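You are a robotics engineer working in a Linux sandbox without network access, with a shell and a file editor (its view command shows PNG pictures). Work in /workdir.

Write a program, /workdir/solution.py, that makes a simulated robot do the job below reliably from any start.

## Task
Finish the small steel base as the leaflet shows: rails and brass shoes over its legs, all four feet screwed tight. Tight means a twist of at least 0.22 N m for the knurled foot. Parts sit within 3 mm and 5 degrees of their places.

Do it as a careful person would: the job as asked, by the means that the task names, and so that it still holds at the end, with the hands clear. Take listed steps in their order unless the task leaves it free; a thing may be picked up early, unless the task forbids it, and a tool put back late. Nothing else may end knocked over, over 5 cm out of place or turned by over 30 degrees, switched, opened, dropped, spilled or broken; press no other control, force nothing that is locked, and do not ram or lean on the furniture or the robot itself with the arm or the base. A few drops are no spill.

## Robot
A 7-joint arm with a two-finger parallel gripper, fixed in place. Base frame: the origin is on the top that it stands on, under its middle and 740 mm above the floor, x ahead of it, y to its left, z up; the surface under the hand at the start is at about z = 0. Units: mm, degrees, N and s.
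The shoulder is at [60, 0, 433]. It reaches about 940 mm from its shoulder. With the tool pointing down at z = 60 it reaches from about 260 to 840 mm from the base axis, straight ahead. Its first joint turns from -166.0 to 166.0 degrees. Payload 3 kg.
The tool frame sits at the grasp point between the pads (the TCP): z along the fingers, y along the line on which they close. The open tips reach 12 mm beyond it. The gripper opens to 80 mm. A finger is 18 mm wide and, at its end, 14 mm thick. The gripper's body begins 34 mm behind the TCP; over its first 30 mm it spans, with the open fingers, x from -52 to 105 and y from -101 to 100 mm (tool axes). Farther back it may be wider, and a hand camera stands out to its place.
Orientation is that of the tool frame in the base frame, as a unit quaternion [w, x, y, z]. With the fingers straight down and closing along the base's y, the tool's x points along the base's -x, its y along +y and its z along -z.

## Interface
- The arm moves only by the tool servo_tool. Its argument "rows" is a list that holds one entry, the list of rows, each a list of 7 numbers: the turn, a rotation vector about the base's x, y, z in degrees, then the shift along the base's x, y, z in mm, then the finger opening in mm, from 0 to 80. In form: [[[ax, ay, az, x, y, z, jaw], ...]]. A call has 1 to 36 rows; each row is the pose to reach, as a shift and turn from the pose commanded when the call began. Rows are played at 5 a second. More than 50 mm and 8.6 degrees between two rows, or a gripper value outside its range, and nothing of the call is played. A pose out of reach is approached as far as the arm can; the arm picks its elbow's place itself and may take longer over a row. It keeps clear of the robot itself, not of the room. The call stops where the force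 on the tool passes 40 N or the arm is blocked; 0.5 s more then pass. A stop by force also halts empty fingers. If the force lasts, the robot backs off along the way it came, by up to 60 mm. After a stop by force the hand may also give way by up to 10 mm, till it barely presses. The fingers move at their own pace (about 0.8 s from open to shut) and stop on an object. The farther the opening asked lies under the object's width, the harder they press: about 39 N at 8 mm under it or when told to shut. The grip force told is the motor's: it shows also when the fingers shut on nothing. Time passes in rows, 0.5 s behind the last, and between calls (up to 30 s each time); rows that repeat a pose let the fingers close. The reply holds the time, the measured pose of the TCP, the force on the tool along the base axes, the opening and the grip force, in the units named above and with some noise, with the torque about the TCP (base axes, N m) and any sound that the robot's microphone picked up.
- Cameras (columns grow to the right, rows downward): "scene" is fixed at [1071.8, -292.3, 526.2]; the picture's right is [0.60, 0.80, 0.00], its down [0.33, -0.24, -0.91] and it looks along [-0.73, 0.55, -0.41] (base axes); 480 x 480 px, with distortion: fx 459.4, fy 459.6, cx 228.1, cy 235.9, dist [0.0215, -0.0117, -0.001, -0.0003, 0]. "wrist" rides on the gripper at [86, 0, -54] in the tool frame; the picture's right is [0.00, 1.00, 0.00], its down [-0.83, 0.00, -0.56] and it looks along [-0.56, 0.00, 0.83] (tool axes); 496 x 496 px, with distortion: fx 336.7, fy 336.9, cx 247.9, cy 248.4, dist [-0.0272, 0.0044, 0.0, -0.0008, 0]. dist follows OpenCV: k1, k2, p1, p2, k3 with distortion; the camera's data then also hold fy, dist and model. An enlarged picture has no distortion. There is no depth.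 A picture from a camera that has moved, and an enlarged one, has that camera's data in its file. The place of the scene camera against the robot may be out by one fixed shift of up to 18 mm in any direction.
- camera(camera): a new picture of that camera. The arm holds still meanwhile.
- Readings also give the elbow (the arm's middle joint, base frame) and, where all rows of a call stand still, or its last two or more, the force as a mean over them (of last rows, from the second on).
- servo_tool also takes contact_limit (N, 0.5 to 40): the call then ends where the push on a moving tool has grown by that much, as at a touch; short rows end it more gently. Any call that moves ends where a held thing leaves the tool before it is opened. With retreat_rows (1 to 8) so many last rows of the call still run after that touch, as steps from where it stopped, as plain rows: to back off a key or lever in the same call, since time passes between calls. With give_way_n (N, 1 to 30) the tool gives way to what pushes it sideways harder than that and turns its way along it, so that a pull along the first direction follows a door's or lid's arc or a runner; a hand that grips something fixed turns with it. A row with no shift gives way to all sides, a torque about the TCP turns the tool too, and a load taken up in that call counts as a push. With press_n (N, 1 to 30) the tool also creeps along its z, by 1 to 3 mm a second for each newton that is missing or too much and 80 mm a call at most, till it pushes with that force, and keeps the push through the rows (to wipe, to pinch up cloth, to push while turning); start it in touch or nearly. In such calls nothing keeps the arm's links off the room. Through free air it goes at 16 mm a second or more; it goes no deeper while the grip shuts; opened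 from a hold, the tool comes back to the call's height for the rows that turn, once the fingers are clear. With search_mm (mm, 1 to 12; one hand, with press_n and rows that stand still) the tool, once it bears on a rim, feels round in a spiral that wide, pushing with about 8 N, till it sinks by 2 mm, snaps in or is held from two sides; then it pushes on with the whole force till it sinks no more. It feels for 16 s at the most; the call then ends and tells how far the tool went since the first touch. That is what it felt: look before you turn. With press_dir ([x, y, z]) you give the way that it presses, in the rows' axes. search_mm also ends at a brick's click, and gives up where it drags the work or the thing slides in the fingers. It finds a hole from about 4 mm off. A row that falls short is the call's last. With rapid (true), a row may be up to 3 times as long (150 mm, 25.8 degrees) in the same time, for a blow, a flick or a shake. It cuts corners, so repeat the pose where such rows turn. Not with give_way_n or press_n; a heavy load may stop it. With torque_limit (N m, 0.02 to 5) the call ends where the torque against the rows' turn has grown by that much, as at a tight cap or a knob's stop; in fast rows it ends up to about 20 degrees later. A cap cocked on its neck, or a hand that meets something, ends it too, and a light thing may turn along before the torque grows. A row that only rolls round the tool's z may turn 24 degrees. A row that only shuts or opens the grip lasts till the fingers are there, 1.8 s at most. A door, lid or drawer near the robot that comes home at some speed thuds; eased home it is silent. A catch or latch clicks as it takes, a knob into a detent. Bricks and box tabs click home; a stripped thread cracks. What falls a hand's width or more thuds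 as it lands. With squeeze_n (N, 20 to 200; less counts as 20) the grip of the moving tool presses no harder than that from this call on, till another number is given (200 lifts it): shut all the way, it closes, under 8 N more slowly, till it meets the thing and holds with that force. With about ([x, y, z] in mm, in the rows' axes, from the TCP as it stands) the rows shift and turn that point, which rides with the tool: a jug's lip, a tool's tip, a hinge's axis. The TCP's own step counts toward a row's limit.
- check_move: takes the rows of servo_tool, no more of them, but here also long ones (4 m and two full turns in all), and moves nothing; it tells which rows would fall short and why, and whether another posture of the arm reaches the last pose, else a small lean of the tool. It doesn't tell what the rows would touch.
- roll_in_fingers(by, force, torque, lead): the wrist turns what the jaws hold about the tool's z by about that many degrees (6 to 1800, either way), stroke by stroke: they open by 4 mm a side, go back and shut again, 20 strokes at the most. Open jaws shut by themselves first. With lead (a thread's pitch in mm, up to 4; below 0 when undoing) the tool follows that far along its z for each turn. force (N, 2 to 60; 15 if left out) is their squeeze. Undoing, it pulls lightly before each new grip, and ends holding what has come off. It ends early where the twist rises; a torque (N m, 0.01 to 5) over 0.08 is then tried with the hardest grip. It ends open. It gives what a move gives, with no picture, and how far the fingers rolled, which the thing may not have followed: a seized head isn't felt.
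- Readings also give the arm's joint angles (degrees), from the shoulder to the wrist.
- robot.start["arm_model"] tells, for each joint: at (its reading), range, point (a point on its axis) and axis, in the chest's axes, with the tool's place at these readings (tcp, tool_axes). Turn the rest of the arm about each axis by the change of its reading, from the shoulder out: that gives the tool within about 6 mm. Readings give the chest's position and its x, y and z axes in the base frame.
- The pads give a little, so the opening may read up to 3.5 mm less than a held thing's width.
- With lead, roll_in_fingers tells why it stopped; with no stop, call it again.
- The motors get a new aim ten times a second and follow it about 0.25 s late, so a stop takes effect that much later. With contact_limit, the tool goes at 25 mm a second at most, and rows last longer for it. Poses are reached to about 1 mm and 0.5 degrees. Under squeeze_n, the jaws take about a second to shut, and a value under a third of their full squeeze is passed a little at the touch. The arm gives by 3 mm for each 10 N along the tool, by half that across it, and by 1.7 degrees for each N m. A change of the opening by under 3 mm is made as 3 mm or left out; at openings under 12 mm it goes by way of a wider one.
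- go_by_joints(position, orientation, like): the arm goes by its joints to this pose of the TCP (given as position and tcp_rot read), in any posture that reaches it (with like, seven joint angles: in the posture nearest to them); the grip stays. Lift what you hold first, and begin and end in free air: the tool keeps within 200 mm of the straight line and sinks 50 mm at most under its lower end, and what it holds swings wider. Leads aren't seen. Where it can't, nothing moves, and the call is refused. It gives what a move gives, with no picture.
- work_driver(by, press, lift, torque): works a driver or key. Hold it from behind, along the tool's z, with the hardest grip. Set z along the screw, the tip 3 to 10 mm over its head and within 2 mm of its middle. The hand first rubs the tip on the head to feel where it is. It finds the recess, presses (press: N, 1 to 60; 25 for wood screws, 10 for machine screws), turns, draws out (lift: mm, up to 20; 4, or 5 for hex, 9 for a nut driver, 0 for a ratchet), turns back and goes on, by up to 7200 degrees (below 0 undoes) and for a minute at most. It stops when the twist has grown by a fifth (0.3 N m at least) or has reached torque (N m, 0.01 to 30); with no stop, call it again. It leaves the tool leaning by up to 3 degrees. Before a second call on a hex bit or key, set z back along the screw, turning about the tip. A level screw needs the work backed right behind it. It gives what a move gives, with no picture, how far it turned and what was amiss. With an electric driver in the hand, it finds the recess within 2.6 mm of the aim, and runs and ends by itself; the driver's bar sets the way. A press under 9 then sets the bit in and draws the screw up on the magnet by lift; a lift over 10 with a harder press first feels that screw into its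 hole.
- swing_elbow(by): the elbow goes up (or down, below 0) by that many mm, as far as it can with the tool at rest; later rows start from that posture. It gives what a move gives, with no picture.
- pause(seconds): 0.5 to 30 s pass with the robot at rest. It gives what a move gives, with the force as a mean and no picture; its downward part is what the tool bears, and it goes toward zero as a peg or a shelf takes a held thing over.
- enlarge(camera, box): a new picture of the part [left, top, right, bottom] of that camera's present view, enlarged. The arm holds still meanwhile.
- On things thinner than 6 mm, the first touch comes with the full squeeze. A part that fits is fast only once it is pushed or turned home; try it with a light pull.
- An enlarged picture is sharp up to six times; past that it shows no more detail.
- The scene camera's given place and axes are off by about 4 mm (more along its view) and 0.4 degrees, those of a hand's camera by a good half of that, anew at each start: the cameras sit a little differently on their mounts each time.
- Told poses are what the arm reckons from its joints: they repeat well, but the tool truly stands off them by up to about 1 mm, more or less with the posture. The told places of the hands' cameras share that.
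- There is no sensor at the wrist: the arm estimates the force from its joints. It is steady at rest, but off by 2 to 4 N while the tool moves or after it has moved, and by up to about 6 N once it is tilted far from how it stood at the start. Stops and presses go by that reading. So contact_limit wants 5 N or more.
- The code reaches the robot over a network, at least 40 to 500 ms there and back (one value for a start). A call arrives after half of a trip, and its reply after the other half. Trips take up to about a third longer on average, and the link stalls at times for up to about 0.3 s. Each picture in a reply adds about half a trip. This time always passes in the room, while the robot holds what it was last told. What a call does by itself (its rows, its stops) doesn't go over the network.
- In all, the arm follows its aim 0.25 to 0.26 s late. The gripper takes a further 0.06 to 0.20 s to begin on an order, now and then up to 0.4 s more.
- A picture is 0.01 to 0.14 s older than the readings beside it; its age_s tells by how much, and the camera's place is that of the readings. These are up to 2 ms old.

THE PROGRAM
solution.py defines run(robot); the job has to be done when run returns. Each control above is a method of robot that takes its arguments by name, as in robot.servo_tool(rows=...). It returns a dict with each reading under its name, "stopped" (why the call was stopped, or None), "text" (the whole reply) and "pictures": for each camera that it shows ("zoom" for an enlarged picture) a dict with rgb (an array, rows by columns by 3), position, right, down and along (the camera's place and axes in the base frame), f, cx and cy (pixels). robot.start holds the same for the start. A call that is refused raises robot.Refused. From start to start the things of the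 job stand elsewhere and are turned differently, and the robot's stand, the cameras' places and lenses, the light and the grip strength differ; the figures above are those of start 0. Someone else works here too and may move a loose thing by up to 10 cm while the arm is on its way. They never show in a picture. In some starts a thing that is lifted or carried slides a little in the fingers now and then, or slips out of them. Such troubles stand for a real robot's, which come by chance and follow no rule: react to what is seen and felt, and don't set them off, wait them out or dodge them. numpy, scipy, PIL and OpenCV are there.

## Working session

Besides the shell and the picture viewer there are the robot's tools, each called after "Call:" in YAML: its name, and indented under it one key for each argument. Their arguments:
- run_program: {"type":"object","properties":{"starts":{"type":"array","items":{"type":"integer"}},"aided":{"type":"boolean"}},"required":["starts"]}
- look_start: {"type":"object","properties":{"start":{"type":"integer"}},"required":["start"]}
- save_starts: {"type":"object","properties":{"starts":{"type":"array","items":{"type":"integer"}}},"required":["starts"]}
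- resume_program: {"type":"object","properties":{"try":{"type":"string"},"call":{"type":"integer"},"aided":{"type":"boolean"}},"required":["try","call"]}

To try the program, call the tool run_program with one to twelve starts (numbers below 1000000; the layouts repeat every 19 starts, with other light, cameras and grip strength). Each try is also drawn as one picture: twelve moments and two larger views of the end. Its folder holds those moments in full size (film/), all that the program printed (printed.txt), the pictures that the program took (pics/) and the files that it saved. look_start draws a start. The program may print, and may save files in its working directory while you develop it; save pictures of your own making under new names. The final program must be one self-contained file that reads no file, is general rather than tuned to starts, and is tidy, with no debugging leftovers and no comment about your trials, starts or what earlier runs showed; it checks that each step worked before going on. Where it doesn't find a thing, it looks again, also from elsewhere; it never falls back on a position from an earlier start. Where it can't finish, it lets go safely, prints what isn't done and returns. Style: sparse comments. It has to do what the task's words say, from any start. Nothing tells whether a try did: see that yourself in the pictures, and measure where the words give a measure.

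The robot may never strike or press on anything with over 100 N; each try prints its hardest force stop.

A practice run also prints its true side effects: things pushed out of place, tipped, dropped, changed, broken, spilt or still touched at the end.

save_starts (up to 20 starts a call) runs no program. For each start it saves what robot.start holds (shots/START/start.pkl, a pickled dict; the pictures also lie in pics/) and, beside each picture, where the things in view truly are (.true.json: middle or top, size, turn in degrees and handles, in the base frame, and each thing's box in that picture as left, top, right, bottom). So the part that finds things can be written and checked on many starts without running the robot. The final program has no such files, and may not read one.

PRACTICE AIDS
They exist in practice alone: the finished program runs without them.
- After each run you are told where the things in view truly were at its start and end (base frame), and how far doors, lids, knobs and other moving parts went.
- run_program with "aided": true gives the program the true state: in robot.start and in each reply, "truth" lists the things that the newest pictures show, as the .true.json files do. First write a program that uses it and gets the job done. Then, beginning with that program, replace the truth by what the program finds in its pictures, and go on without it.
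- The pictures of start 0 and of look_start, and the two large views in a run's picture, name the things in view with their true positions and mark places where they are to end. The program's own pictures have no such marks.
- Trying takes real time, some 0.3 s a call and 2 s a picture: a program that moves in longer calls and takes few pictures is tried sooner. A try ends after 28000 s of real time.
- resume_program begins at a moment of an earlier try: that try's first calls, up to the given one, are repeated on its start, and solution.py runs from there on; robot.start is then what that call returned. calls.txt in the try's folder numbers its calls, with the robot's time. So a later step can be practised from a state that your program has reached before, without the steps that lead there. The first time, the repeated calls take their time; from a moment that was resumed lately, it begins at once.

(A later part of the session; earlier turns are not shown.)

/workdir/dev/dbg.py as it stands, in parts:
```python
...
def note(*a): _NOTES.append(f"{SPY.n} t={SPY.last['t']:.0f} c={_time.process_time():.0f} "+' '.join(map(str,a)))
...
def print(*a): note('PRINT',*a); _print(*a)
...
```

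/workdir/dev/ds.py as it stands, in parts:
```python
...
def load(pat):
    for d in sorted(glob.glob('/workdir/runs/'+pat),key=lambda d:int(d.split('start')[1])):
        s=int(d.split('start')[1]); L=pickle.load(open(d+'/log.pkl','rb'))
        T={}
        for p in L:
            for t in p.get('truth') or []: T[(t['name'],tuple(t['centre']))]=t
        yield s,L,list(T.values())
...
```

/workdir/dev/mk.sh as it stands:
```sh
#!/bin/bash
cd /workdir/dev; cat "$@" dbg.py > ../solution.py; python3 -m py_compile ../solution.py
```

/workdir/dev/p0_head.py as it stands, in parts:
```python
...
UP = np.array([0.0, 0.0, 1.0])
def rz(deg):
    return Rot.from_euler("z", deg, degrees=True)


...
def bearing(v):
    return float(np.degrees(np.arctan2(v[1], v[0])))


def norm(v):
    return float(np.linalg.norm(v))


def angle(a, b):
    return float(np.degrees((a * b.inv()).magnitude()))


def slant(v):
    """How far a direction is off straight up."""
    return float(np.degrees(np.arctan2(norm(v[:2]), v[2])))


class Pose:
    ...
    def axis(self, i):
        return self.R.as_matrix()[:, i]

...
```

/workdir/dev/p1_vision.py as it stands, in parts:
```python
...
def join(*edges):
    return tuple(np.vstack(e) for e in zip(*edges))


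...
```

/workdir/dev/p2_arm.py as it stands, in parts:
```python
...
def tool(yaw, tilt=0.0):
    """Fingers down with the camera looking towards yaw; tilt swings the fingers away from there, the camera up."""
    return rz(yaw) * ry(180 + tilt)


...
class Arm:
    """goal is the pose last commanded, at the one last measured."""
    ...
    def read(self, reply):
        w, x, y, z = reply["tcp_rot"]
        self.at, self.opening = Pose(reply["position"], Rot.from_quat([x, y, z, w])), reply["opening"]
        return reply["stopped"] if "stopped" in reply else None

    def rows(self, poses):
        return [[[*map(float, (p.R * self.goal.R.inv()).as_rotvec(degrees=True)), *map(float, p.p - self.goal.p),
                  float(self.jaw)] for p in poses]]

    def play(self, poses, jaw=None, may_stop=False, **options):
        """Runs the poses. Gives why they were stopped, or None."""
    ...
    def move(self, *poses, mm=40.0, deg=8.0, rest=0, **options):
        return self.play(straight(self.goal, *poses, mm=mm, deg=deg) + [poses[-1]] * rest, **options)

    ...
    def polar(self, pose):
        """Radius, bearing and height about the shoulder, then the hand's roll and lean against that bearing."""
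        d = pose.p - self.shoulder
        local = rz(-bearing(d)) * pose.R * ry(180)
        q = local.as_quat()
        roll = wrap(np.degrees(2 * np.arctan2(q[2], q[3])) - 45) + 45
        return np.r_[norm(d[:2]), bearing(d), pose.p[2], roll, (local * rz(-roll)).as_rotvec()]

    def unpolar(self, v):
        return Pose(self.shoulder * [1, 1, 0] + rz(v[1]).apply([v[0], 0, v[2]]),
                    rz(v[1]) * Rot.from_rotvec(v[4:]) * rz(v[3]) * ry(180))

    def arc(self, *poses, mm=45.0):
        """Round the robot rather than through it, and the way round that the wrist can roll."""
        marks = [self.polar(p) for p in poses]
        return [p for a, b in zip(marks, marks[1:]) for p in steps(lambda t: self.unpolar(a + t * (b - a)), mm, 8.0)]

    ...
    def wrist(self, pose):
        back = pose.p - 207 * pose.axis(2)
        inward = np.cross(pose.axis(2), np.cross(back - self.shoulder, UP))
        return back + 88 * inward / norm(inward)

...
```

View /workdir/dev/b.png

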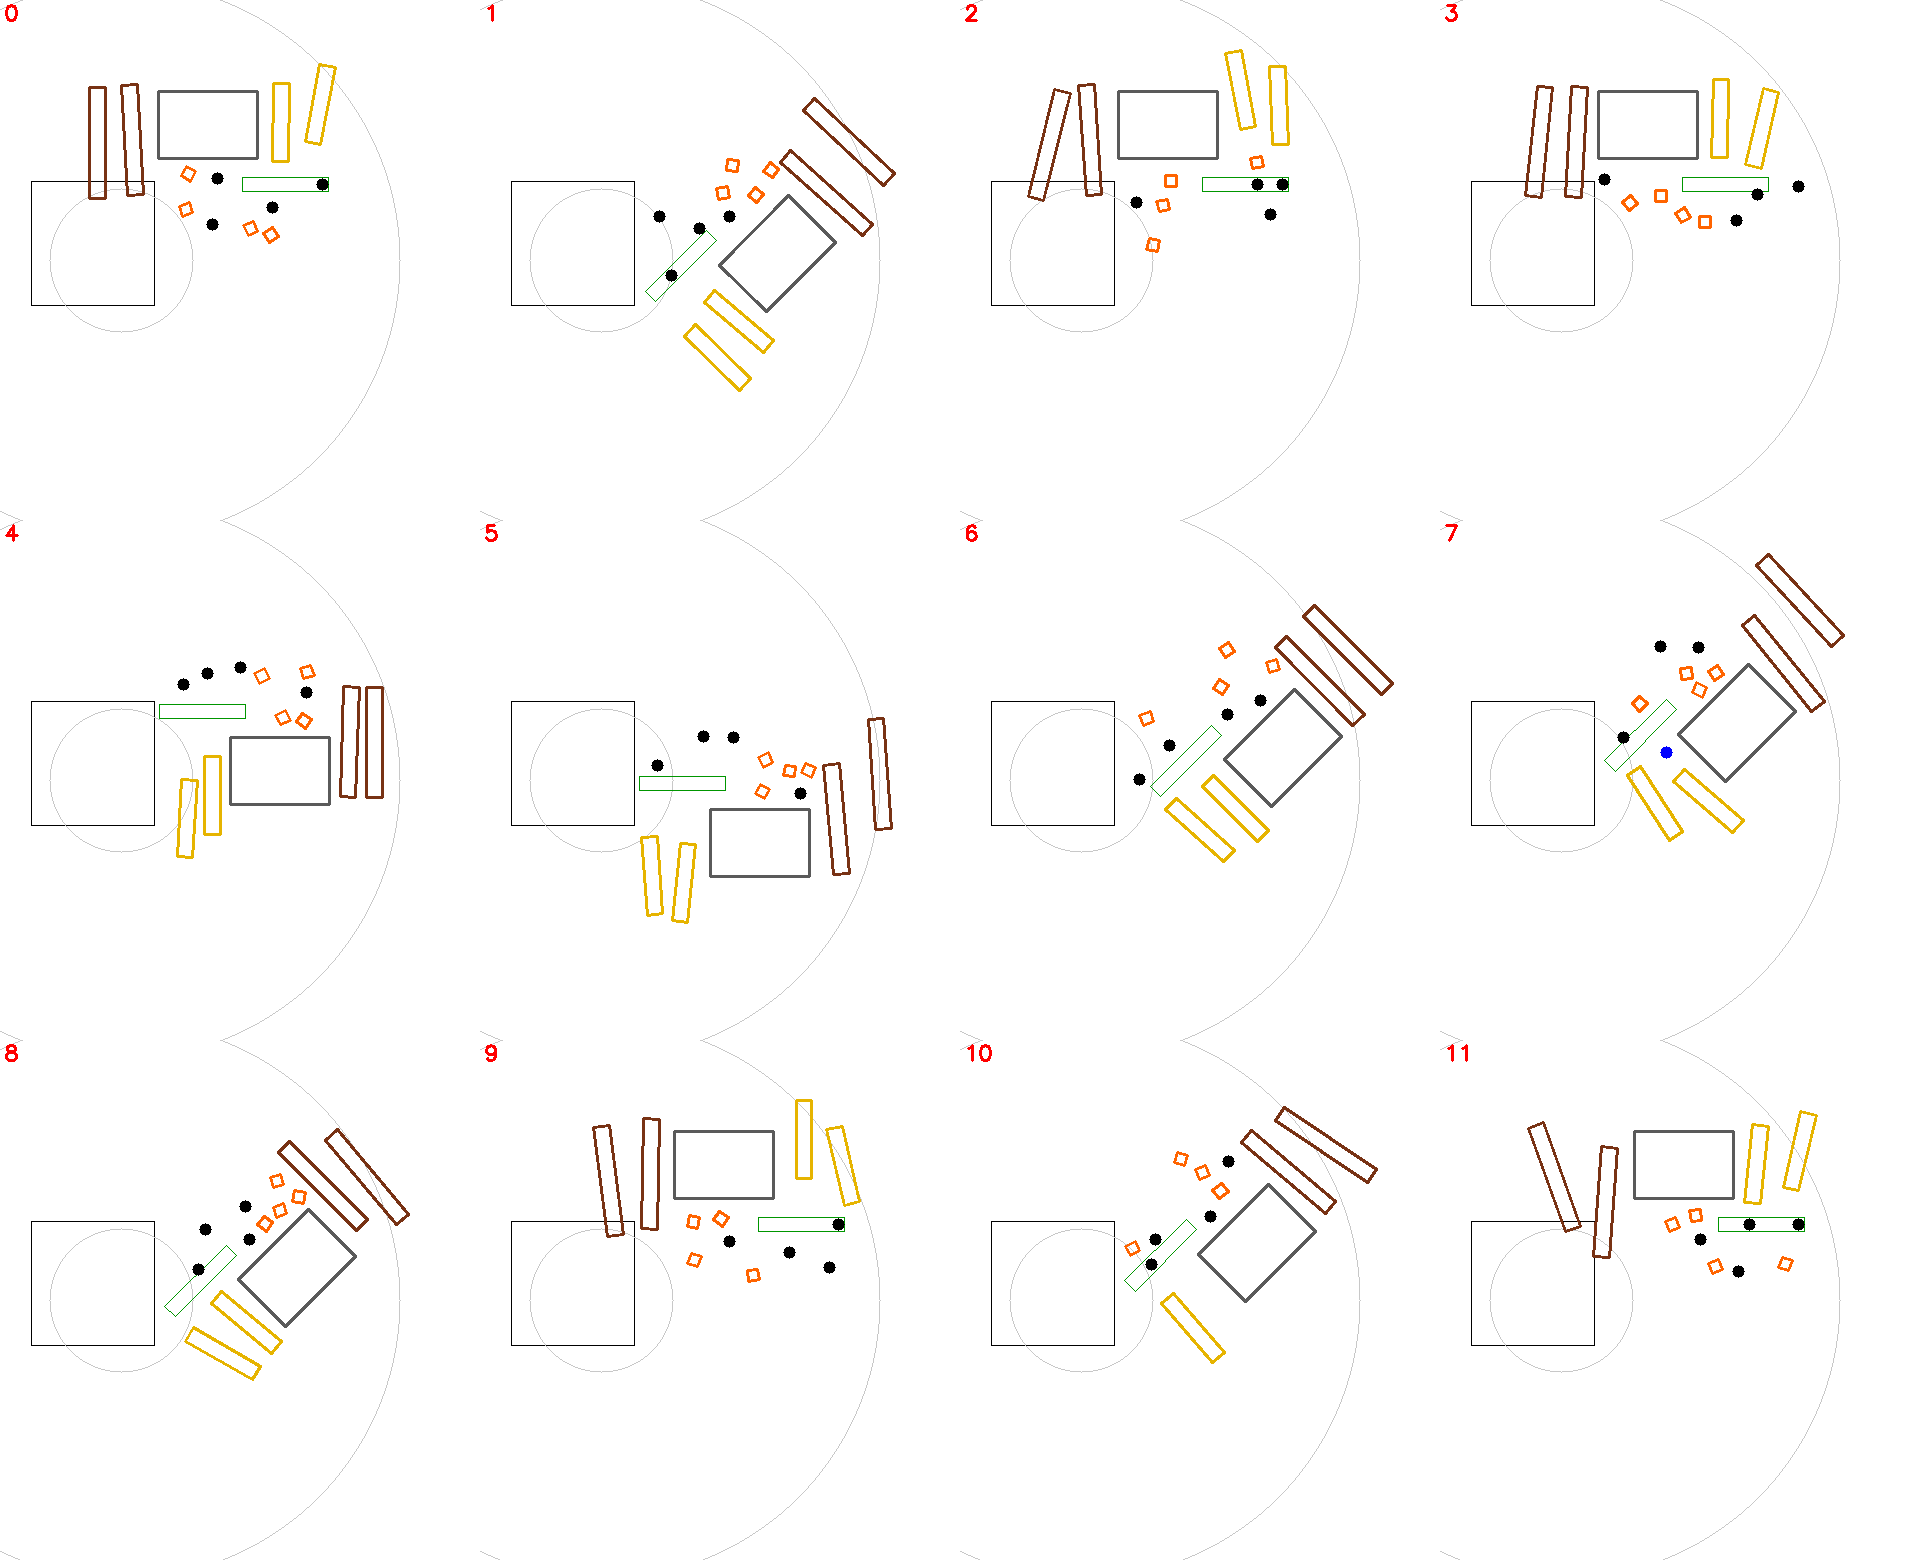

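View /workdir/dev/a.png

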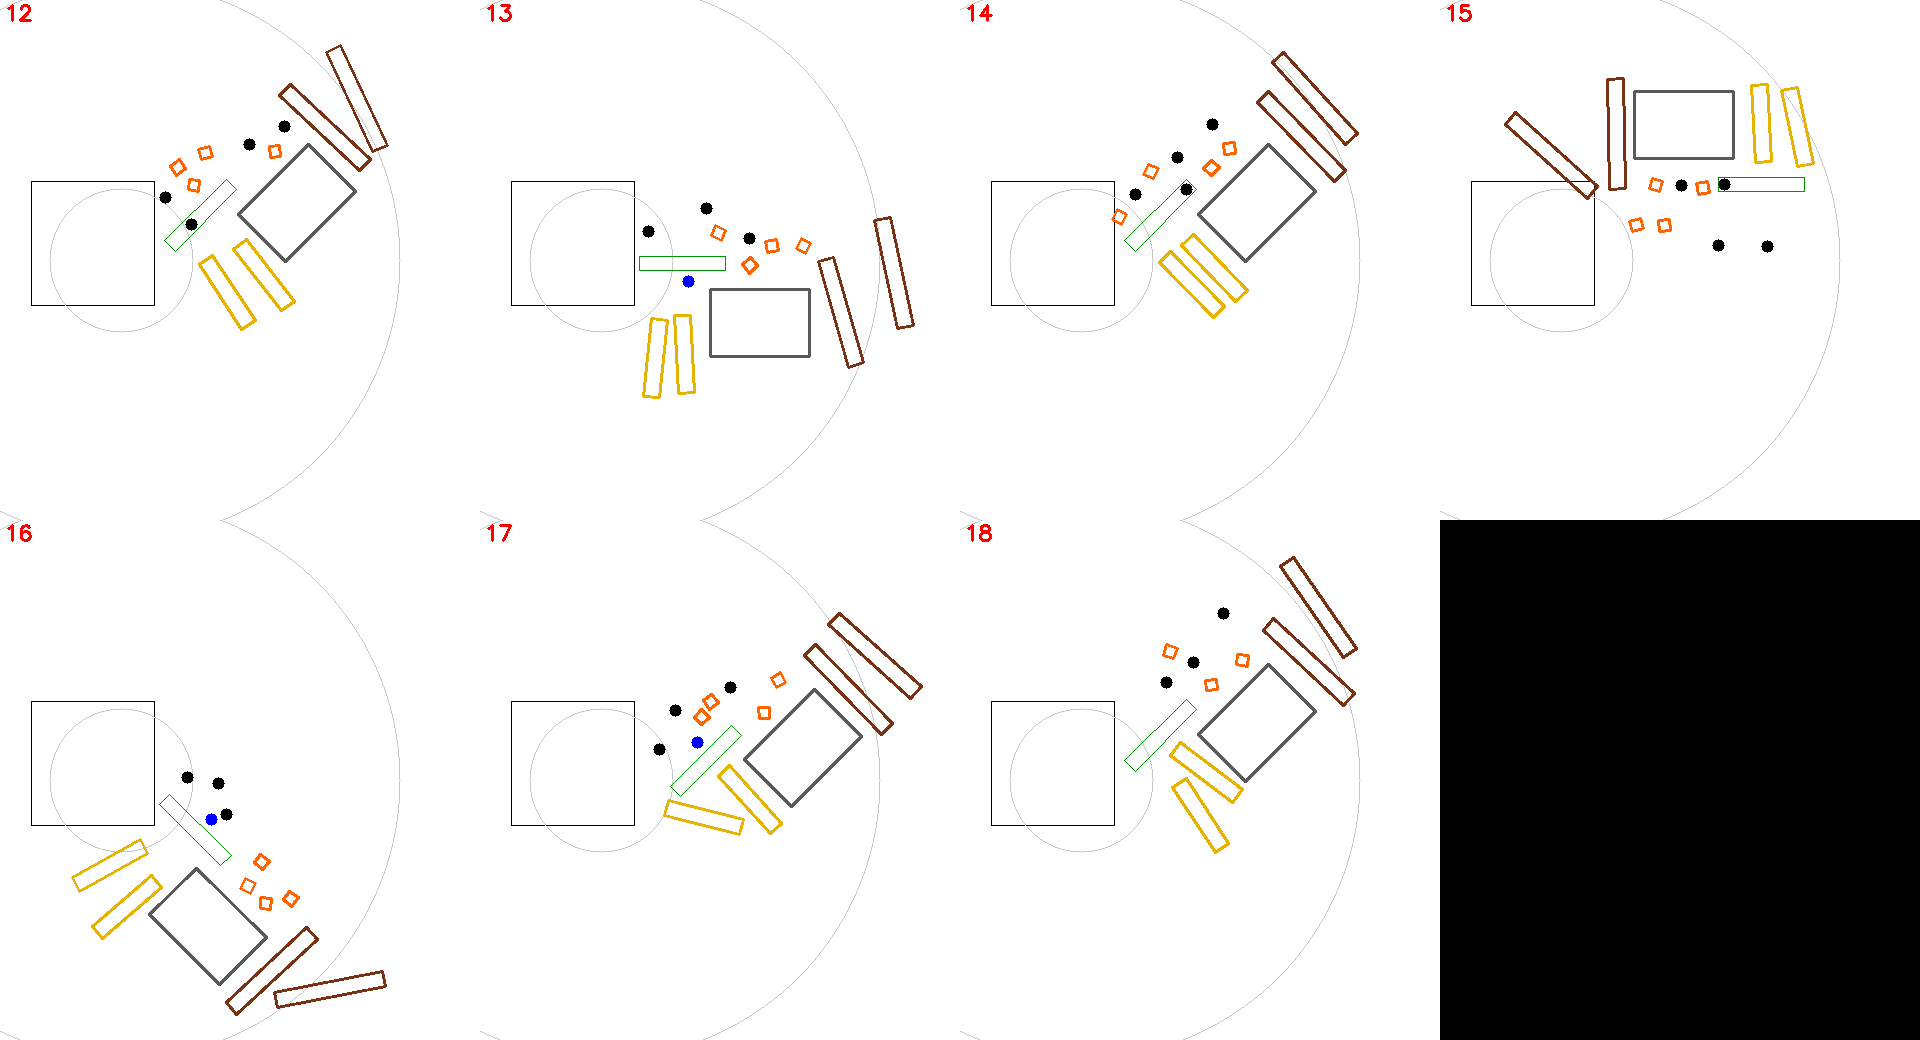

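Call:
run_program:
  starts: [4]
  aided: true

```text
start 4: the program ran to its end; ended at 69 s after 36 calls; force stops 0; side effects: none; picture: runs/013_start4/film.png
truly, at the start (base frame, mm): long walnut rail middle [694.0, 106.0, 7.0], turned -92.0 degrees; long walnut rail middle [763.0, 105.0, 7.0], turned -90.0 degrees; short maple rail middle [312.0, -43.0, 7.0], turned -90.0 degrees; short maple rail middle [242.0, -107.0, 7.0], turned -93.0 degrees; brass leg shoe middle [567.0, 165.0, 17.0], turned -125.0 degrees; brass leg shoe middle [450.0, 289.0, 17.0], turned -65.0 degrees; brass leg shoe middle [576.0, 300.0, 17.0], turned 107.0 degrees; brass leg shoe middle [508.0, 173.0, 17.0], turned -153.0 degrees; knurled foot middle [299.0, 295.0, 18.0], turned 95.0 degrees; knurled foot middle [573.0, 244.0, 18.0], turned -83.0 degrees; knurled foot middle [391.0, 312.0, 18.0], turned 7.0 degrees; knurled foot middle [231.0, 264.0, 18.0], turned -137.0 degrees; small steel base middle [500.0, 25.0, 70.0], turned 180.0 degrees
truly, at the end (base frame, mm): long walnut rail middle [694.0, 106.0, 7.0], turned -92.0 degrees; long walnut rail middle [763.0, 105.0, 7.0], turned -90.0 degrees; short maple rail middle [312.0, -43.0, 7.0], turned -90.0 degrees; short maple rail middle [242.0, -107.0, 7.0], turned -93.0 degrees; brass leg shoe middle [567.0, 165.0, 17.0], turned -125.0 degrees; brass leg shoe middle [450.0, 289.0, 17.0], turned -65.0 degrees; brass leg shoe middle [576.0, 300.0, 17.0], turned 107.0 degrees; brass leg shoe middle [508.0, 173.0, 17.0], turned -153.0 degrees; knurled foot middle [299.0, 295.0, 18.0], turned 95.0 degrees; knurled foot middle [573.0, 244.0, 18.0], turned -83.0 degrees; knurled foot middle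 [391.0, 312.0, 18.0], turned 7.0 degrees; knurled foot middle [231.0, 264.0, 18.0], turned -137.0 degrees
the arm was stopped: it fell short
Not done: 2 x long walnut rail not fitted, 2 x short maple rail not fitted, 4 x brass shoe not fitted, 4 x foot not fitted, 4 x foot not screwed tight
```

```bash
cd /workdir/runs/013_start4; cat notes.txt; tail -8 spy.txt | cut -c1-900
```

```text
4 t=11 c=2 hole ring 0.99 [1.7 1.7 0. ]
5 t=11 c=2 hole ring 0.97 [0.2 1.5 0. ]
6 t=11 c=2 hole ring 1.0 [-0.   0.8  0. ]
7 t=11 c=2 hole ring 1.0 [1.9 0.7 0. ]
9 t=18 c=2 hole ring 1.0 [-0.9  0.2  0. ]
11 t=21 c=2 hole ring 1.0 [-3.   1.6  0. ]
13 t=27 c=2 hole ring 1.0 [-0.  1.  0.]
15 t=30 c=3 hole ring 1.0 [-1.3  3.8  0. ]
17 t=35 c=3 hole ring 1.0 [ 2.1 -0.8  0. ]
19 t=37 c=3 hole ring 1.0 [1.1 0.7 0. ]
21 t=40 c=3 hole ring 1.0 [1.5 0.6 0. ]
23 t=46 c=3 hole ring 1.0 [-0.4 -1.8  0. ]
25 t=48 c=3 hole ring 1.0 [1.  1.3 0. ]
25 t=48 c=4 calib 9 [-0.17 -0.26  0.05  0.86 -1.53 -4.83]
29 t=63 c=5 hole ring 1.0 [-0.7 -3.7  0. ]
30 t=63 c=5 hole ring 1.0 [-0.8 -3.8  0. ]
31 t=63 c=5 hole ring 1.0 [-0.8 -3.8  0. ]
32 t=63 c=5 hole ring 1.0 [-0.7 -3.7  0. ]
33 t=66 c=5 PRINT the arm was stopped: it fell short
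36 t=69 c=5 PRINT Not done: 2 x long walnut rail not fitted, 2 x short maple rail not fitted, 4 x brass shoe not fitted, 4 x foot not fitted, 4 x foot not screwed tight
36 t=69 c=5 real 49
29 enlarge {'camera': 'wrist', 'box': [244, 271, 328, 355]} rows= | 5.87 times; it has an f, cx and cy of its own
30 enlarge {'camera': 'wrist', 'box': [251, 141, 335, 225]} rows= | 5.87 times; it has an f, cx and cy of its own
31 enlarge {'camera': 'wrist', 'box': [167, 137, 251, 221]} rows= | 5.88 times; it has an f, cx and cy of its own
32 enlarge {'camera': 'wrist', 'box': [161, 267, 245, 351]} rows= | 5.88 times; it has an f, cx and cy of its own
33 servo_tool {} rows=8 | t: 66.4 ; position: [459.7, 29.1, 686.6] ; tcp_rot: [-0.012, 0.956, 0.031, 0.291] ; wrist_force: [-0.5, 0.9, -0.2] ; moment: [-0.27, -0.17, -0.11] ; opening: 80.1 ; finger_force: 0.0 ; joint angles: [148.0, 50.6, -158.5, 132.0, 29.0, 64.7, -201.9] ; out of reach, approached as far as the arm can: row 1 (row 1: the arm would meet the robot's body; short by 12.0 mm and 2.0 degrees)
34 servo_tool {} rows=2 | t: 67.5 ; position: [459.7, 29.0, 686.6] ; tcp_rot: [-0.012, 0.956, 0.031, 0.291] ; wrist_force: [-0.5, 0.9, -0.3] ; mean force: [-0.51, 0.9, -0.25] ; moment: [-0.29, -0.18, -0.12] ; opening: 80.1 ; finger_force: 0.1 ; joint angles: [148.0, 50.6, -158.5, 132.1, 29.0, 64.7, -201.9]
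35 servo_tool {} rows=1 | t: 68.3 ; position: [459.7, 29.0, 686.6] ; tcp_rot: [-0.012, 0.956, 0.031, 0.291] ; wrist_force: [-0.5, 0.9, -0.2] ; mean force: [-0.52, 0.91, -0.25] ; moment: [-0.28, -0.18, -0.12] ; opening: 80.1 ; finger_force: 0.1 ; joint angles: [148.0, 50.6, -158.5, 132.1, 29.0, 64.7, -201.9]
36 servo_tool {} rows=2 | t: 69.4 ; position: [459.7, 29.0, 686.6] ; tcp_rot: [-0.012, 0.956, 0.031, 0.291] ; wrist_force: [-0.5, 0.9, -0.2] ; mean force: [-0.52, 0.92, -0.22] ; moment: [-0.28, -0.17, -0.11] ; opening: 80.1 ; finger_force: 0.1 ; joint angles: [148.0, 50.6, -158.5, 132.1, 29.0, 64.7, -201.9]
```

```bash
cd /workdir/runs/013_start4; grep servo_tool spy.txt | sed -E 's/wrist_force.*joint angles/J/' | cut -c1-260; python3 -c "
import pickle
s=pickle.load(open('/workdir/shots/4/start.pkl','rb'))
print(s['arm_model']); print(s['text'] if 'text' in s else s.keys())"; grep -h "joint angles" /workdir/runs/007_start[04]/spy.txt | sed -E 's/wrist_force.*joint angles/J/' | cut -c1-200 | head -30
```

```text
1 servo_tool {} rows=36 | t: 7.9 ; position: [492.4, 138.7, 660.9] ; tcp_rot: [-0.071, 0.962, 0.035, 0.263] ; J: [41.9, -38.0, -17.4, 129.7, -17.8, 56.2, -153.2]
2 servo_tool {} rows=11 | t: 10.7 ; position: [490.6, 141.3, 687.1] ; tcp_rot: [-0.045, 0.945, 0.149, 0.286] ; J: [45.3, -39.0, -18.8, 126.9, -19.9, 57.7, -165.2]
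8 servo_tool {} rows=18 | t: 18.0 ; position: [583.5, -50.4, 377.4] ; tcp_rot: [0.015, 0.955, -0.046, 0.292] ; J: [30.4, -9.1, -41.0, 149.0, -31.4, 4.7, -155.9]
10 servo_tool {} rows=11 | t: 21.2 ; position: [573.0, -49.1, 211.0] ; tcp_rot: [-0.001, 0.999, -0.049, 0.002] ; J: [35.5, 21.5, -38.9, 133.5, 25.9, 32.0, -198.2]
12 servo_tool {} rows=22 | t: 26.6 ; position: [625.2, -61.0, 178.6] ; tcp_rot: [-0.001, -0.672, 0.741, -0.001] ; J: [42.0, 40.0, -47.6, 119.9, 46.6, 40.7, -121.1]
14 servo_tool {} rows=10 | t: 29.5 ; position: [549.4, -9.8, 310.8] ; tcp_rot: [-0.001, -0.672, 0.741, -0.001] ; J: [87.4, 15.6, -88.4, 137.1, 22.4, 44.7, -101.7]
16 servo_tool {} rows=22 | t: 34.9 ; position: [672.6, -105.3, 211.5] ; tcp_rot: [0.001, 0.048, 0.999, 0.001] ; J: [43.3, 51.7, -59.7, 107.6, 55.3, 55.6, -37.1]
18 servo_tool {} rows=6 | t: 37.0 ; position: [606.7, -54.3, 206.4] ; tcp_rot: [0.131, 0.048, 0.99, -0.005] ; J: [58.7, 40.2, -59.4, 130.2, 73.8, 31.0, -50.4]
20 servo_tool {} rows=12 | t: 40.4 ; position: [679.4, -61.1, 185.3] ; tcp_rot: [-0.215, 0.047, 0.975, 0.007] ; J: [32.7, 62.4, -54.2, 82.3, 42.6, 85.7, -23.0]
22 servo_tool {} rows=22 | t: 45.8 ; position: [624.0, -107.7, 211.8] ; tcp_rot: [0.0, 0.712, 0.703, 0.003] ; J: [54.5, 58.1, -71.0, 117.0, 67.1, 60.9, 39.7]
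24 servo_tool {} rows=6 | t: 48.0 ; position: [663.8, -42.2, 169.1] ; tcp_rot: [0.0, 0.712, 0.703, 0.003] ; J: [54.6, 63.5, -65.4, 109.2, 70.2, 60.1, 47.2]
26 servo_tool {} rows=36 | t: 57.3 ; position: [518.1, 10.5, 541.4] ; tcp_rot: [-0.133, 0.781, -0.587, 0.165] ; J: [133.8, 42.3, -141.0, 139.3, 37.2, 55.1, -132.2]
27 servo_tool {} rows=24 | t: 62.9 ; position: [459.4, 23.2, 686.6] ; tcp_rot: [-0.01, 0.957, 0.023, 0.291] ; J: [147.6, 50.7, -158.6, 132.1, 28.6, 64.6, -201.5]
33 servo_tool {} rows=8 | t: 66.4 ; position: [459.7, 29.1, 686.6] ; tcp_rot: [-0.012, 0.956, 0.031, 0.291] ; J: [148.0, 50.6, -158.5, 132.0, 29.0, 64.7, -201.9] ; out of reach, approached as far as the arm can: row 1 (row 1: the arm would meet the robot's bod
34 servo_tool {} rows=2 | t: 67.5 ; position: [459.7, 29.0, 686.6] ; tcp_rot: [-0.012, 0.956, 0.031, 0.291] ; J: [148.0, 50.6, -158.5, 132.1, 29.0, 64.7, -201.9]
35 servo_tool {} rows=1 | t: 68.3 ; position: [459.7, 29.0, 686.6] ; tcp_rot: [-0.012, 0.956, 0.031, 0.291] ; J: [148.0, 50.6, -158.5, 132.1, 29.0, 64.7, -201.9]
36 servo_tool {} rows=2 | t: 69.4 ; position: [459.7, 29.0, 686.6] ; tcp_rot: [-0.012, 0.956, 0.031, 0.291] ; J: [148.0, 50.6, -158.5, 132.1, 29.0, 64.7, -201.9]
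{'at': [11.76, 1.31, 0.29, 141.23, -0.01, 37.46, 12.05], 'range': [[-164.0, 164.0], [-99.0, 99.0], [-164.0, 164.0], [6.0, 174.0], [-164.0, 164.0], [-33.0, 179.0], [-209.0, 119.0]], 'point': [[60.0, 0.0, 0.0], [60.0, 0.0, 0.0], [67.1, 1.5, 316.0], [147.7, 18.7, 314.1], [440.2, 81.1, 59.5], [440.2, 81.1, 59.5], [526.2, 99.5, -47.5]], 'axis': [[0.0, 0.0, 1.0], [-0.2038, 0.979, 0.0], [0.0223, 0.0046, 0.9997], [-0.2087, 0.978, 0.0001], [0.5948, 0.1271, -0.7938], [-0.2089, 0.9779, 0.0], [0.0, 0.0, -1.0]], 'slides': [False, False, False, False, False, False, False], 'tcp': [526.2, 99.5, -147.5], 'tool_axes': [[-1.0, -0.0002, 0.0], [-0.0002, 1.0, 0.0], [0.0, 0.0, -1.0]]}
t: 0.0
position: [526.2, 99.5, 285.5]
tcp_rot: [0.0, 0.0, 1.0, 0.0]
wrist_force: [0.0, 0.0, 0.0]
moment: [0.0, 0.0, 0.0]
opening: 80.1
finger_force: 0.0
joint angles: [11.8, 1.3, 0.3, 141.2, 0.0, 37.5, 12.0]
elbow: [148.0, 19.1, 747.0]
chest position: [-0.1, 0.2, 432.9]
chest axes: [[1.0, 0.0, 0.0], [0.0, 1.0, 0.0], [0.0, 0.0, 1.0]]grep: /workdir/runs/007_start[04]/spy.txt: No such file or directory
```

```bash
cd /workdir/dev
cat > e5.py <<'E'
import re
def like(arm,pose):
    w=arm.wrist(pose)-arm.shoulder; d=norm(w); a,b=326.6,392.8
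    lift=90-slant(w)+np.degrees(np.arccos(np.clip((a*a+d*d-b*b)/(2*a*d),-1,1)))
    bend=206.7-np.degrees(np.arccos(np.clip((a*a+b*b-d*d)/(2*a*b),-1,1)))
    j2=75.4-lift; z=rz(-bearing(w)).apply(pose.axis(2))
    return [bearing(w),j2,0,bend,0,180-j2-bend-np.degrees(np.arctan2(z[0],-z[2])),-arm.polar(pose)[3]]
def joints(arm,pose):
    q=pose.R.as_quat(); L=[float(v) for v in like(arm,pose)]
    try:
        r=arm.robot.go_by_joints(position=pose.p.tolist(),orientation=[q[3],q[0],q[1],q[2]],like=L)
        arm.read(r); arm.goal=pose
        note('GBJ',np.round(L),r['joint angles'],arm.at.p-pose.p,round(angle(arm.at.R,pose.R),2),r['stopped'])
    except arm.robot.Refused as e: note('REFUSED',e)
def run(robot):
    arm=Arm(robot)
    P=arm.unpolar([400,0,330,0,0,0,0]); joints(arm,P); joints(arm,P)
    Q=arm.unpolar([400,30,330,180,0,0,0]); arm.play(arm.arc(P,Q)); note('drift',SPY.last['joint angles']); joints(arm,Q)
    arm.move(Q+UP*10,rest=2); note(arm.at.p-arm.goal.p)
    for b in (0,35,55,-35):
        for yaw,tilts in ((0,(0,12,24,35,45,55,-12)),(180,(0,-12,-24,-35,12)),(90,(0,))):
            for tilt in tilts:
                R=tool(b+yaw,tilt); at=lambda r,z:Pose(arm.shoulder*[1,1,0]+rz(b).apply([r,0,z]),R)
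                joints(arm,at(400,330)); out=[]
                for z in (30,70,130,200):
                    rs=np.arange(320,49,-8); 
                    t=robot.check_move(rows=arm.rows([at(400,z)]+[at(r,z) for r in rs]))['text']
                    m=re.search(r'row (\d+): ([^;)]*)',t)
                    out.append(f"z{z}: r={rs[max(int(m[1])-3,0)]} {m[2][-22:]}" if m else f"z{z}: {t[:40]}")
                note('PROBE',b,yaw,tilt,' | '.join(out))
    note(t)
E
./mk.sh p0_head.py p1_vision.py p2_arm.py e5.py
```

```text
(no output)
```

Call:
run_program:
  starts: [4]

```text
start 4: the program ran to its end; ended at 154 s after 266 calls; force stops 1, the hardest at 40 N; side effects: none; picture: runs/014_start4/film.png
truly, at the start (base frame, mm): long walnut rail middle [694.0, 106.0, 7.0], turned -92.0 degrees; long walnut rail middle [763.0, 105.0, 7.0], turned -90.0 degrees; short maple rail middle [312.0, -43.0, 7.0], turned -90.0 degrees; short maple rail middle [242.0, -107.0, 7.0], turned -93.0 degrees; brass leg shoe middle [567.0, 165.0, 17.0], turned -125.0 degrees; brass leg shoe middle [450.0, 289.0, 17.0], turned -65.0 degrees; brass leg shoe middle [576.0, 300.0, 17.0], turned 107.0 degrees; brass leg shoe middle [508.0, 173.0, 17.0], turned -153.0 degrees; knurled foot middle [299.0, 295.0, 18.0], turned 95.0 degrees; knurled foot middle [573.0, 244.0, 18.0], turned -83.0 degrees; knurled foot middle [391.0, 312.0, 18.0], turned 7.0 degrees; knurled foot middle [231.0, 264.0, 18.0], turned -137.0 degrees; small steel base middle [500.0, 25.0, 70.0], turned 180.0 degrees
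truly, at the end (base frame, mm): long walnut rail middle [694.0, 106.0, 7.0], turned -92.0 degrees; long walnut rail middle [763.0, 105.0, 7.0], turned -90.0 degrees; short maple rail middle [312.0, -43.0, 7.0], turned -90.0 degrees; short maple rail middle [242.0, -107.0, 7.0], turned -93.0 degrees; brass leg shoe middle [567.0, 165.0, 17.0], turned -125.0 degrees; brass leg shoe middle [450.0, 289.0, 17.0], turned -65.0 degrees; brass leg shoe middle [576.0, 300.0, 17.0], turned 107.0 degrees; brass leg shoe middle [508.0, 173.0, 17.0], turned -153.0 degrees; knurled foot middle [299.0, 295.0, 18.0], turned 95.0 degrees; knurled foot middle [573.0, 244.0, 18.0], turned -83.0 degrees; knurled foot middle [391.0, 312.0, 18.0], turned 7.0 degrees; knurled foot middle [231.0, 264.0, 18.0], turned -137.0 degrees; small steel base middle [500.0, 25.0, 70.0], turned 180.0 degrees
```

```bash
cd /workdir/runs/014_start4; grep -v PROBE notes.txt | head -16 | cut -c1-220; grep -E "REFUSED|force|None" notes.txt | grep -v "None$" | cut -c1-300; grep PROBE notes.txt | sed -E 's/^.*PROBE//; s/meet the robot.s body/BODY/g' | cut -c1-170; tail -2 notes.txt; head -3 spy.txt | cut -c1-700
```

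```text
1 t=1 c=0 GBJ [  0. -17.   0. 153.   0.  43.  -0.] [0.5, -16.8, -0.4, 153.4, 0.0, 43.3, 0.1] [0.1 0.5 0.4] 0.16 None
2 t=2 c=0 GBJ [  0. -17.   0. 153.   0.  43.  -0.] [0.4, -16.7, -0.4, 153.3, -0.2, 43.3, 0.2] [-0.2  0.1 -0.4] 0.0 None
4 t=12 c=0 drift [42.5, -17.0, -12.8, 153.3, -5.5, 43.5, -175.9]
5 t=13 c=0 GBJ [  30.  -17.    0.  153.    0.   43. -180.] [30.6, -16.7, -0.6, 153.3, -0.3, 43.6, -179.8] [-0.21  0.    0.4 ] 0.17 None
6 t=14 c=0 [-0.31  0.    0.2 ]
7 t=20 c=0 GBJ [  0. -17.   0. 153.   0.  43.  -0.] [-0.1, -16.8, 0.1, 153.3, 0.3, 43.4, -0.3] [0.4 0.4 0.6] 0.26 None
12 t=22 c=0 GBJ [  0. -10.   0. 144.   0.  58.  -0.] [-0.1, -10.5, 0.1, 144.5, 0.3, 58.0, -0.4] [ 0.4 -0.1  0.4] 0.26 None
17 t=23 c=0 GBJ [  0.  -3.   0. 136.   0.  72.  -0.] [-0.1, -3.1, 0.2, 135.5, -0.1, 71.8, 0.1] [0.3 0.2 0.3] 0.26 None
22 t=25 c=0 GBJ [  0.   4.   0. 127.   0.  84.  -0.] [-0.1, 4.0, 0.2, 127.5, 0.0, 83.6, -0.1] [-0.6  0.3 -0.2] 0.23 None
27 t=27 c=0 GBJ [  0.  11.   0. 120.   0.  94.  -0.] [-0.2, 10.5, 0.1, 120.5, 0.0, 93.7, -0.1] [-0.2 -0.4  0.2] 0.33 None
32 t=29 c=1 GBJ [  0.  18.   0. 113.   0. 104.  -0.] [-0.1, 17.7, 0.2, 113.0, 0.0, 104.3, 0.2] [0.3 0.1 0.3] 0.16 None
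37 t=32 c=1 GBJ [  0. -21.   0. 162.   0.  28.  -0.] [-0.2, -21.2, 0.3, 161.6, -0.1, 27.5, 0.2] [0.2 0.  0.1] 0.13 None
42 t=38 c=1 GBJ [   0.  -17.    0.  153.    0.   43. -180.] [2.5, -16.7, -2.7, 153.4, -0.8, 43.2, -179.5] [ 0.  -0.5 -0.2] 0.26 None
47 t=40 c=1 GBJ [  -0.  -10.    0.  144.    0.   58. -180.] [2.8, -10.6, -2.9, 144.6, -0.3, 57.9, -179.8] [-0.3 -0.4  0.4] 0.35 None
52 t=42 c=1 GBJ [  -0.   -3.    0.  136.    0.   72. -180.] [2.9, -3.3, -2.9, 135.7, -0.2, 71.5, -179.7] [-0.2 -0.1  0.5] 0.19 None
57 t=44 c=1 GBJ [  -0.    4.    0.  127.    0.   84. -180.] [2.9, 4.0, -2.9, 127.5, 0.2, 83.5, -180.1] [ 0.1  0.  -0.3] 0.02 None
222 t=130 c=1 GBJ [-35.  11.   0. 120.   0.  94.  -0.] [-32.8, 4.4, -1.4, 126.9, -0.7, 85.0, 2.1] [-0.26  3.53  1.3 ] 8.93 the force on the tool passed its limit at 40 N (the readings are from after the stop); the commanded pose is now the measured one
 0 0 0 z30: r=200  BODY | z70: r=208  BODY | z130: r=208  (1 is at the shoulder | z200: r=256  (1 is at the shoulder
 0 0 12 z30: r=184  BODY | z70: r=192  BODY | z130: r=192  (1 is at the shoulder | z200: r=216  (1 is at the shoulder
 0 0 24 z30: r=168  BODY | z70: r=176  BODY | z130: r=160  BODY | z200: r=168  (1 is at the shoulder
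 0 0 35 z30: r=152  BODY | z70: r=152  BODY | z130: r=136  BODY | z200: r=120  (1 is at the shoulder
 0 0 45 z30: r=128  BODY | z70: r=136  BODY | z130: r=112  (1 is at the shoulder | z200: r=112  BODY
 0 0 55 z30: r=112  BODY | z70: r=120  BODY | z130: r=104  BODY | z200: r=104  BODY
 0 0 -12 z30: r=208  BODY | z70: r=208  BODY | z130: r=224  BODY | z200: r=272  (1 is at the shoulder
 0 180 0 z30: r=144  BODY | z70: r=152  BODY | z130: r=152  BODY | z200: r=280  BODY
 0 180 -12 z30: r=128  BODY | z70: r=136  BODY | z130: r=232  BODY | z200: r=240  BODY
 0 180 -24 z30: r=120  BODY | z70: r=136  BODY | z130: r=176  (1 is at the shoulder | z200: r=192  BODY
 0 180 -35 z30: r=104  BODY | z70: r=112  BODY | z130: r=136  (1 is at the shoulder | z200: r=152  BODY
 0 180 12 z30: r=184  BODY | z70: r=168  BODY | z130: r=184  BODY | z200: r=280  BODY
 0 90 0 z30: r=200  BODY | z70: r=216  (1 is at the shoulder | z130: r=208  (1 is at the shoulder | z200: r=256  (1 is at the shoulder
 35 0 0 z30: r=224  (1 is at the shoulder | z70: r=208  BODY | z130: r=208  (1 is at the shoulder | z200: r=272  BODY
 35 0 12 z30: r=200  BODY | z70: r=200  BODY | z130: r=192  (1 is at the shoulder | z200: r=240  BODY
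 35 0 24 z30: r=176  BODY | z70: r=176  BODY | z130: r=160  BODY | z200: r=200  BODY
 35 0 35 z30: r=168  BODY | z70: r=160  BODY | z130: r=152  (1 is at the shoulder | z200: r=152  BODY
 35 0 45 z30: r=160  BODY | z70: r=160  BODY | z130: r=112  (1 is at the shoulder | z200: r=128  (1 is at the shoulder
 35 0 55 z30: r=152  BODY | z70: r=160  BODY | z130: r=104  BODY | z200: r=112  BODY
 35 0 -12 z30: r=240  BODY | z70: r=224  BODY | z130: r=224  BODY | z200: r=272  (1 is at the shoulder
 35 180 0 z30: r=200  BODY | z70: r=168  BODY | z130: r=160  BODY | z200: r=280  BODY
 35 180 -12 z30: r=184  BODY | z70: r=160  BODY | z130: r=232  BODY | z200: r=240  BODY
 35 180 -24 z30: r=176  BODY | z70: r=160  BODY | z130: r=176  (1 is at the shoulder | z200: r=192  BODY
 35 180 -35 z30: r=168  BODY | z70: r=160  BODY | z130: r=136  (1 is at the shoulder | z200: r=152  BODY
 35 180 12 z30: r=216  BODY | z70: r=200  BODY | z130: r=184  BODY | z200: r=280  BODY
 35 90 0 z30: r=224  (1 is at the shoulder | z70: r=208  BODY | z130: r=208  (1 is at the shoulder | z200: r=272  BODY
 55 0 0 z30: r=280  BODY | z70: r=240  BODY | z130: r=208  (1 is at the shoulder | z200: r=264  (1 is at the shoulder
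 55 0 12 z30: r=256  BODY | z70: r=240  BODY | z130: r=200  BODY | z200: r=232  BODY
 55 0 24 z30: r=232  BODY | z70: r=240  BODY | z130: r=168  BODY | z200: r=192  BODY
 55 0 35 z30: r=224  BODY | z70: r=240  BODY | z130: r=152  (1 is at the shoulder | z200: r=152  BODY
 55 0 45 z30: r=216  BODY | z70: r=240  BODY | z130: r=112  (1 is at the shoulder | z200: r=128  (1 is at the shoulder
 55 0 55 z30: r=208  BODY | z70: r=240  BODY | z130: r=104  BODY | z200: r=104  BODY
 55 0 -12 z30: r=296  BODY | z70: r=280  BODY | z130: r=224  BODY | z200: r=272  (1 is at the shoulder
 55 180 0 z30: r=248  BODY | z70: r=240  BODY | z130: r=160  BODY | z200: r=280  BODY
 55 180 -12 z30: r=240  BODY | z70: r=240  BODY | z130: r=224  (1 is at the shoulder | z200: r=240  BODY
 55 180 -24 z30: r=232  BODY | z70: r=240  BODY | z130: r=176  (1 is at the shoulder | z200: r=192  (1 is at the shoulder
 55 180 -35 z30: r=224  BODY | z70: r=240  BODY | z130: r=136  (1 is at the shoulder | z200: r=152  BODY
 55 180 12 z30: r=264  BODY | z70: r=256  BODY | z130: r=248  BODY | z200: r=280  BODY
 55 90 0 z30: r=280  BODY | z70: r=232  BODY | z130: r=208  (1 is at the shoulder | z200: r=264  (1 is at the shoulder
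 -35 0 0 z30: r=224  (1 is at the shoulder | z70: r=216  (1 is at the shoulder | z130: r=208  (1 is at the shoulder | z200: r=256  (1 is at the shoulder
 -35 0 12 z30: r=200  BODY | z70: r=192  BODY | z130: r=192  (1 is at the shoulder | z200: r=216  (1 is at the shoulder
 -35 0 24 z30: r=168  BODY | z70: r=168  BODY | z130: r=152  (1 is at the shoulder | z200: r=168  (1 is at the shoulder
 -35 0 35 z30: r=144  BODY | z70: r=160  BODY | z130: r=128  BODY | z200: r=120  (1 is at the shoulder
 -35 0 45 z30: r=144  BODY | z70: r=160  BODY | z130: r=128  BODY | z200: r=120  (1 is at the shoulder
 -35 0 55 z30: r=144  BODY | z70: r=160  BODY | z130: r=120  BODY | z200: r=112  BODY
 -35 0 -12 z30: r=240  BODY | z70: r=224  BODY | z130: r=224  BODY | z200: r=272  (1 is at the shoulder
 -35 180 0 z30: r=176  BODY | z70: r=160  BODY | z130: r=152  BODY | z200: r=280  BODY
 -35 180 -12 z30: r=168  BODY | z70: r=160  BODY | z130: r=232  BODY | z200: r=240  BODY
 -35 180 -24 z30: r=152  BODY | z70: r=160  BODY | z130: r=184  (1 is at the shoulder | z200: r=192  BODY
 -35 180 -35 z30: r=144  BODY | z70: r=160  BODY | z130: r=136  (1 is at the shoulder | z200: r=152  BODY
 -35 180 12 z30: r=192  BODY | z70: r=192  BODY | z130: r=184  BODY | z200: r=280  BODY
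 -35 90 0 z30: r=224  (1 is at the shoulder | z70: r=216  (1 is at the shoulder | z130: r=208  (1 is at the shoulder | z200: r=256  (1 is at the shoulder
266 t=154 c=1 would fall short: row 11, 12, 13, 14, 15, 16, 17, 18, 19, 20, 21, 22, 23, 24, 25, 26, 27, 28, 29, 30, 31, 32, 33, 34, 35 (row 11: joint 4 at its end (1 is at the shoulder); short by 9.0 mm and 0.0 degrees; no clear posture reaches the last pose from here)
266 t=154 c=1 real 133
1 go_by_joints {'position': [459.9, 0.2, 330.0], 'orientation': [np.float64(6.123233995736766e-17), np.float64(0.0), np.float64(1.0), np.float64(0.0)], 'like': [0.0, -16.679986158210568, 0.0, 153.24467352546213, 0.0, 43.43531263274843, -0.0]} rows= | t: 1.3 ; position: [460.0, 0.7, 330.4] ; tcp_rot: [0.001, 0.0, 1.0, 0.001] ; wrist_force: [0.7, 2.1, -1.4] ; moment: [-0.26, 0.09, 0.09] ; opening: 80.1 ; finger_force: 0.0 ; joint angles: [0.5, -16.8, -0.4, 153.4, 0.0, 43.3, 0.1]
2 go_by_joints {'position': [459.9, 0.2, 330.0], 'orientation': [np.float64(6.123233995736766e-17), np.float64(0.0), np.float64(1.0), np.float64(0.0)], 'like': [0.0, -16.679986158210568, 0.0, 153.24467352546213, 0.0, 43.43531263274843, -0.0]} rows= | t: 2.3 ; position: [459.7, 0.3, 329.6] ; tcp_rot: [0.0, 0.0, 1.0, 0.0] ; wrist_force: [1.1, -0.2, -0.1] ; moment: [-0.22, 0.03, 0.07] ; opening: 80.1 ; finger_force: 0.1 ; joint angles: [0.4, -16.7, -0.4, 153.3, -0.2, 43.3, 0.2]
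3 servo_tool {} rows=36 | t: 10.1 ; position: [413.3, 187.7, 329.8] ; tcp_rot: [0.0, 0.991, 0.137, -0.001] ; wrist_force: [0.6, -0.8, 0.8] ; moment: [-0.16, -0.03, -0.04] ; opening: 80.1 ; finger_force: 0.1 ; joint angles: [39.6, -17.0, -12.0, 153.2, -5.0, 43.6, -164.1]
```

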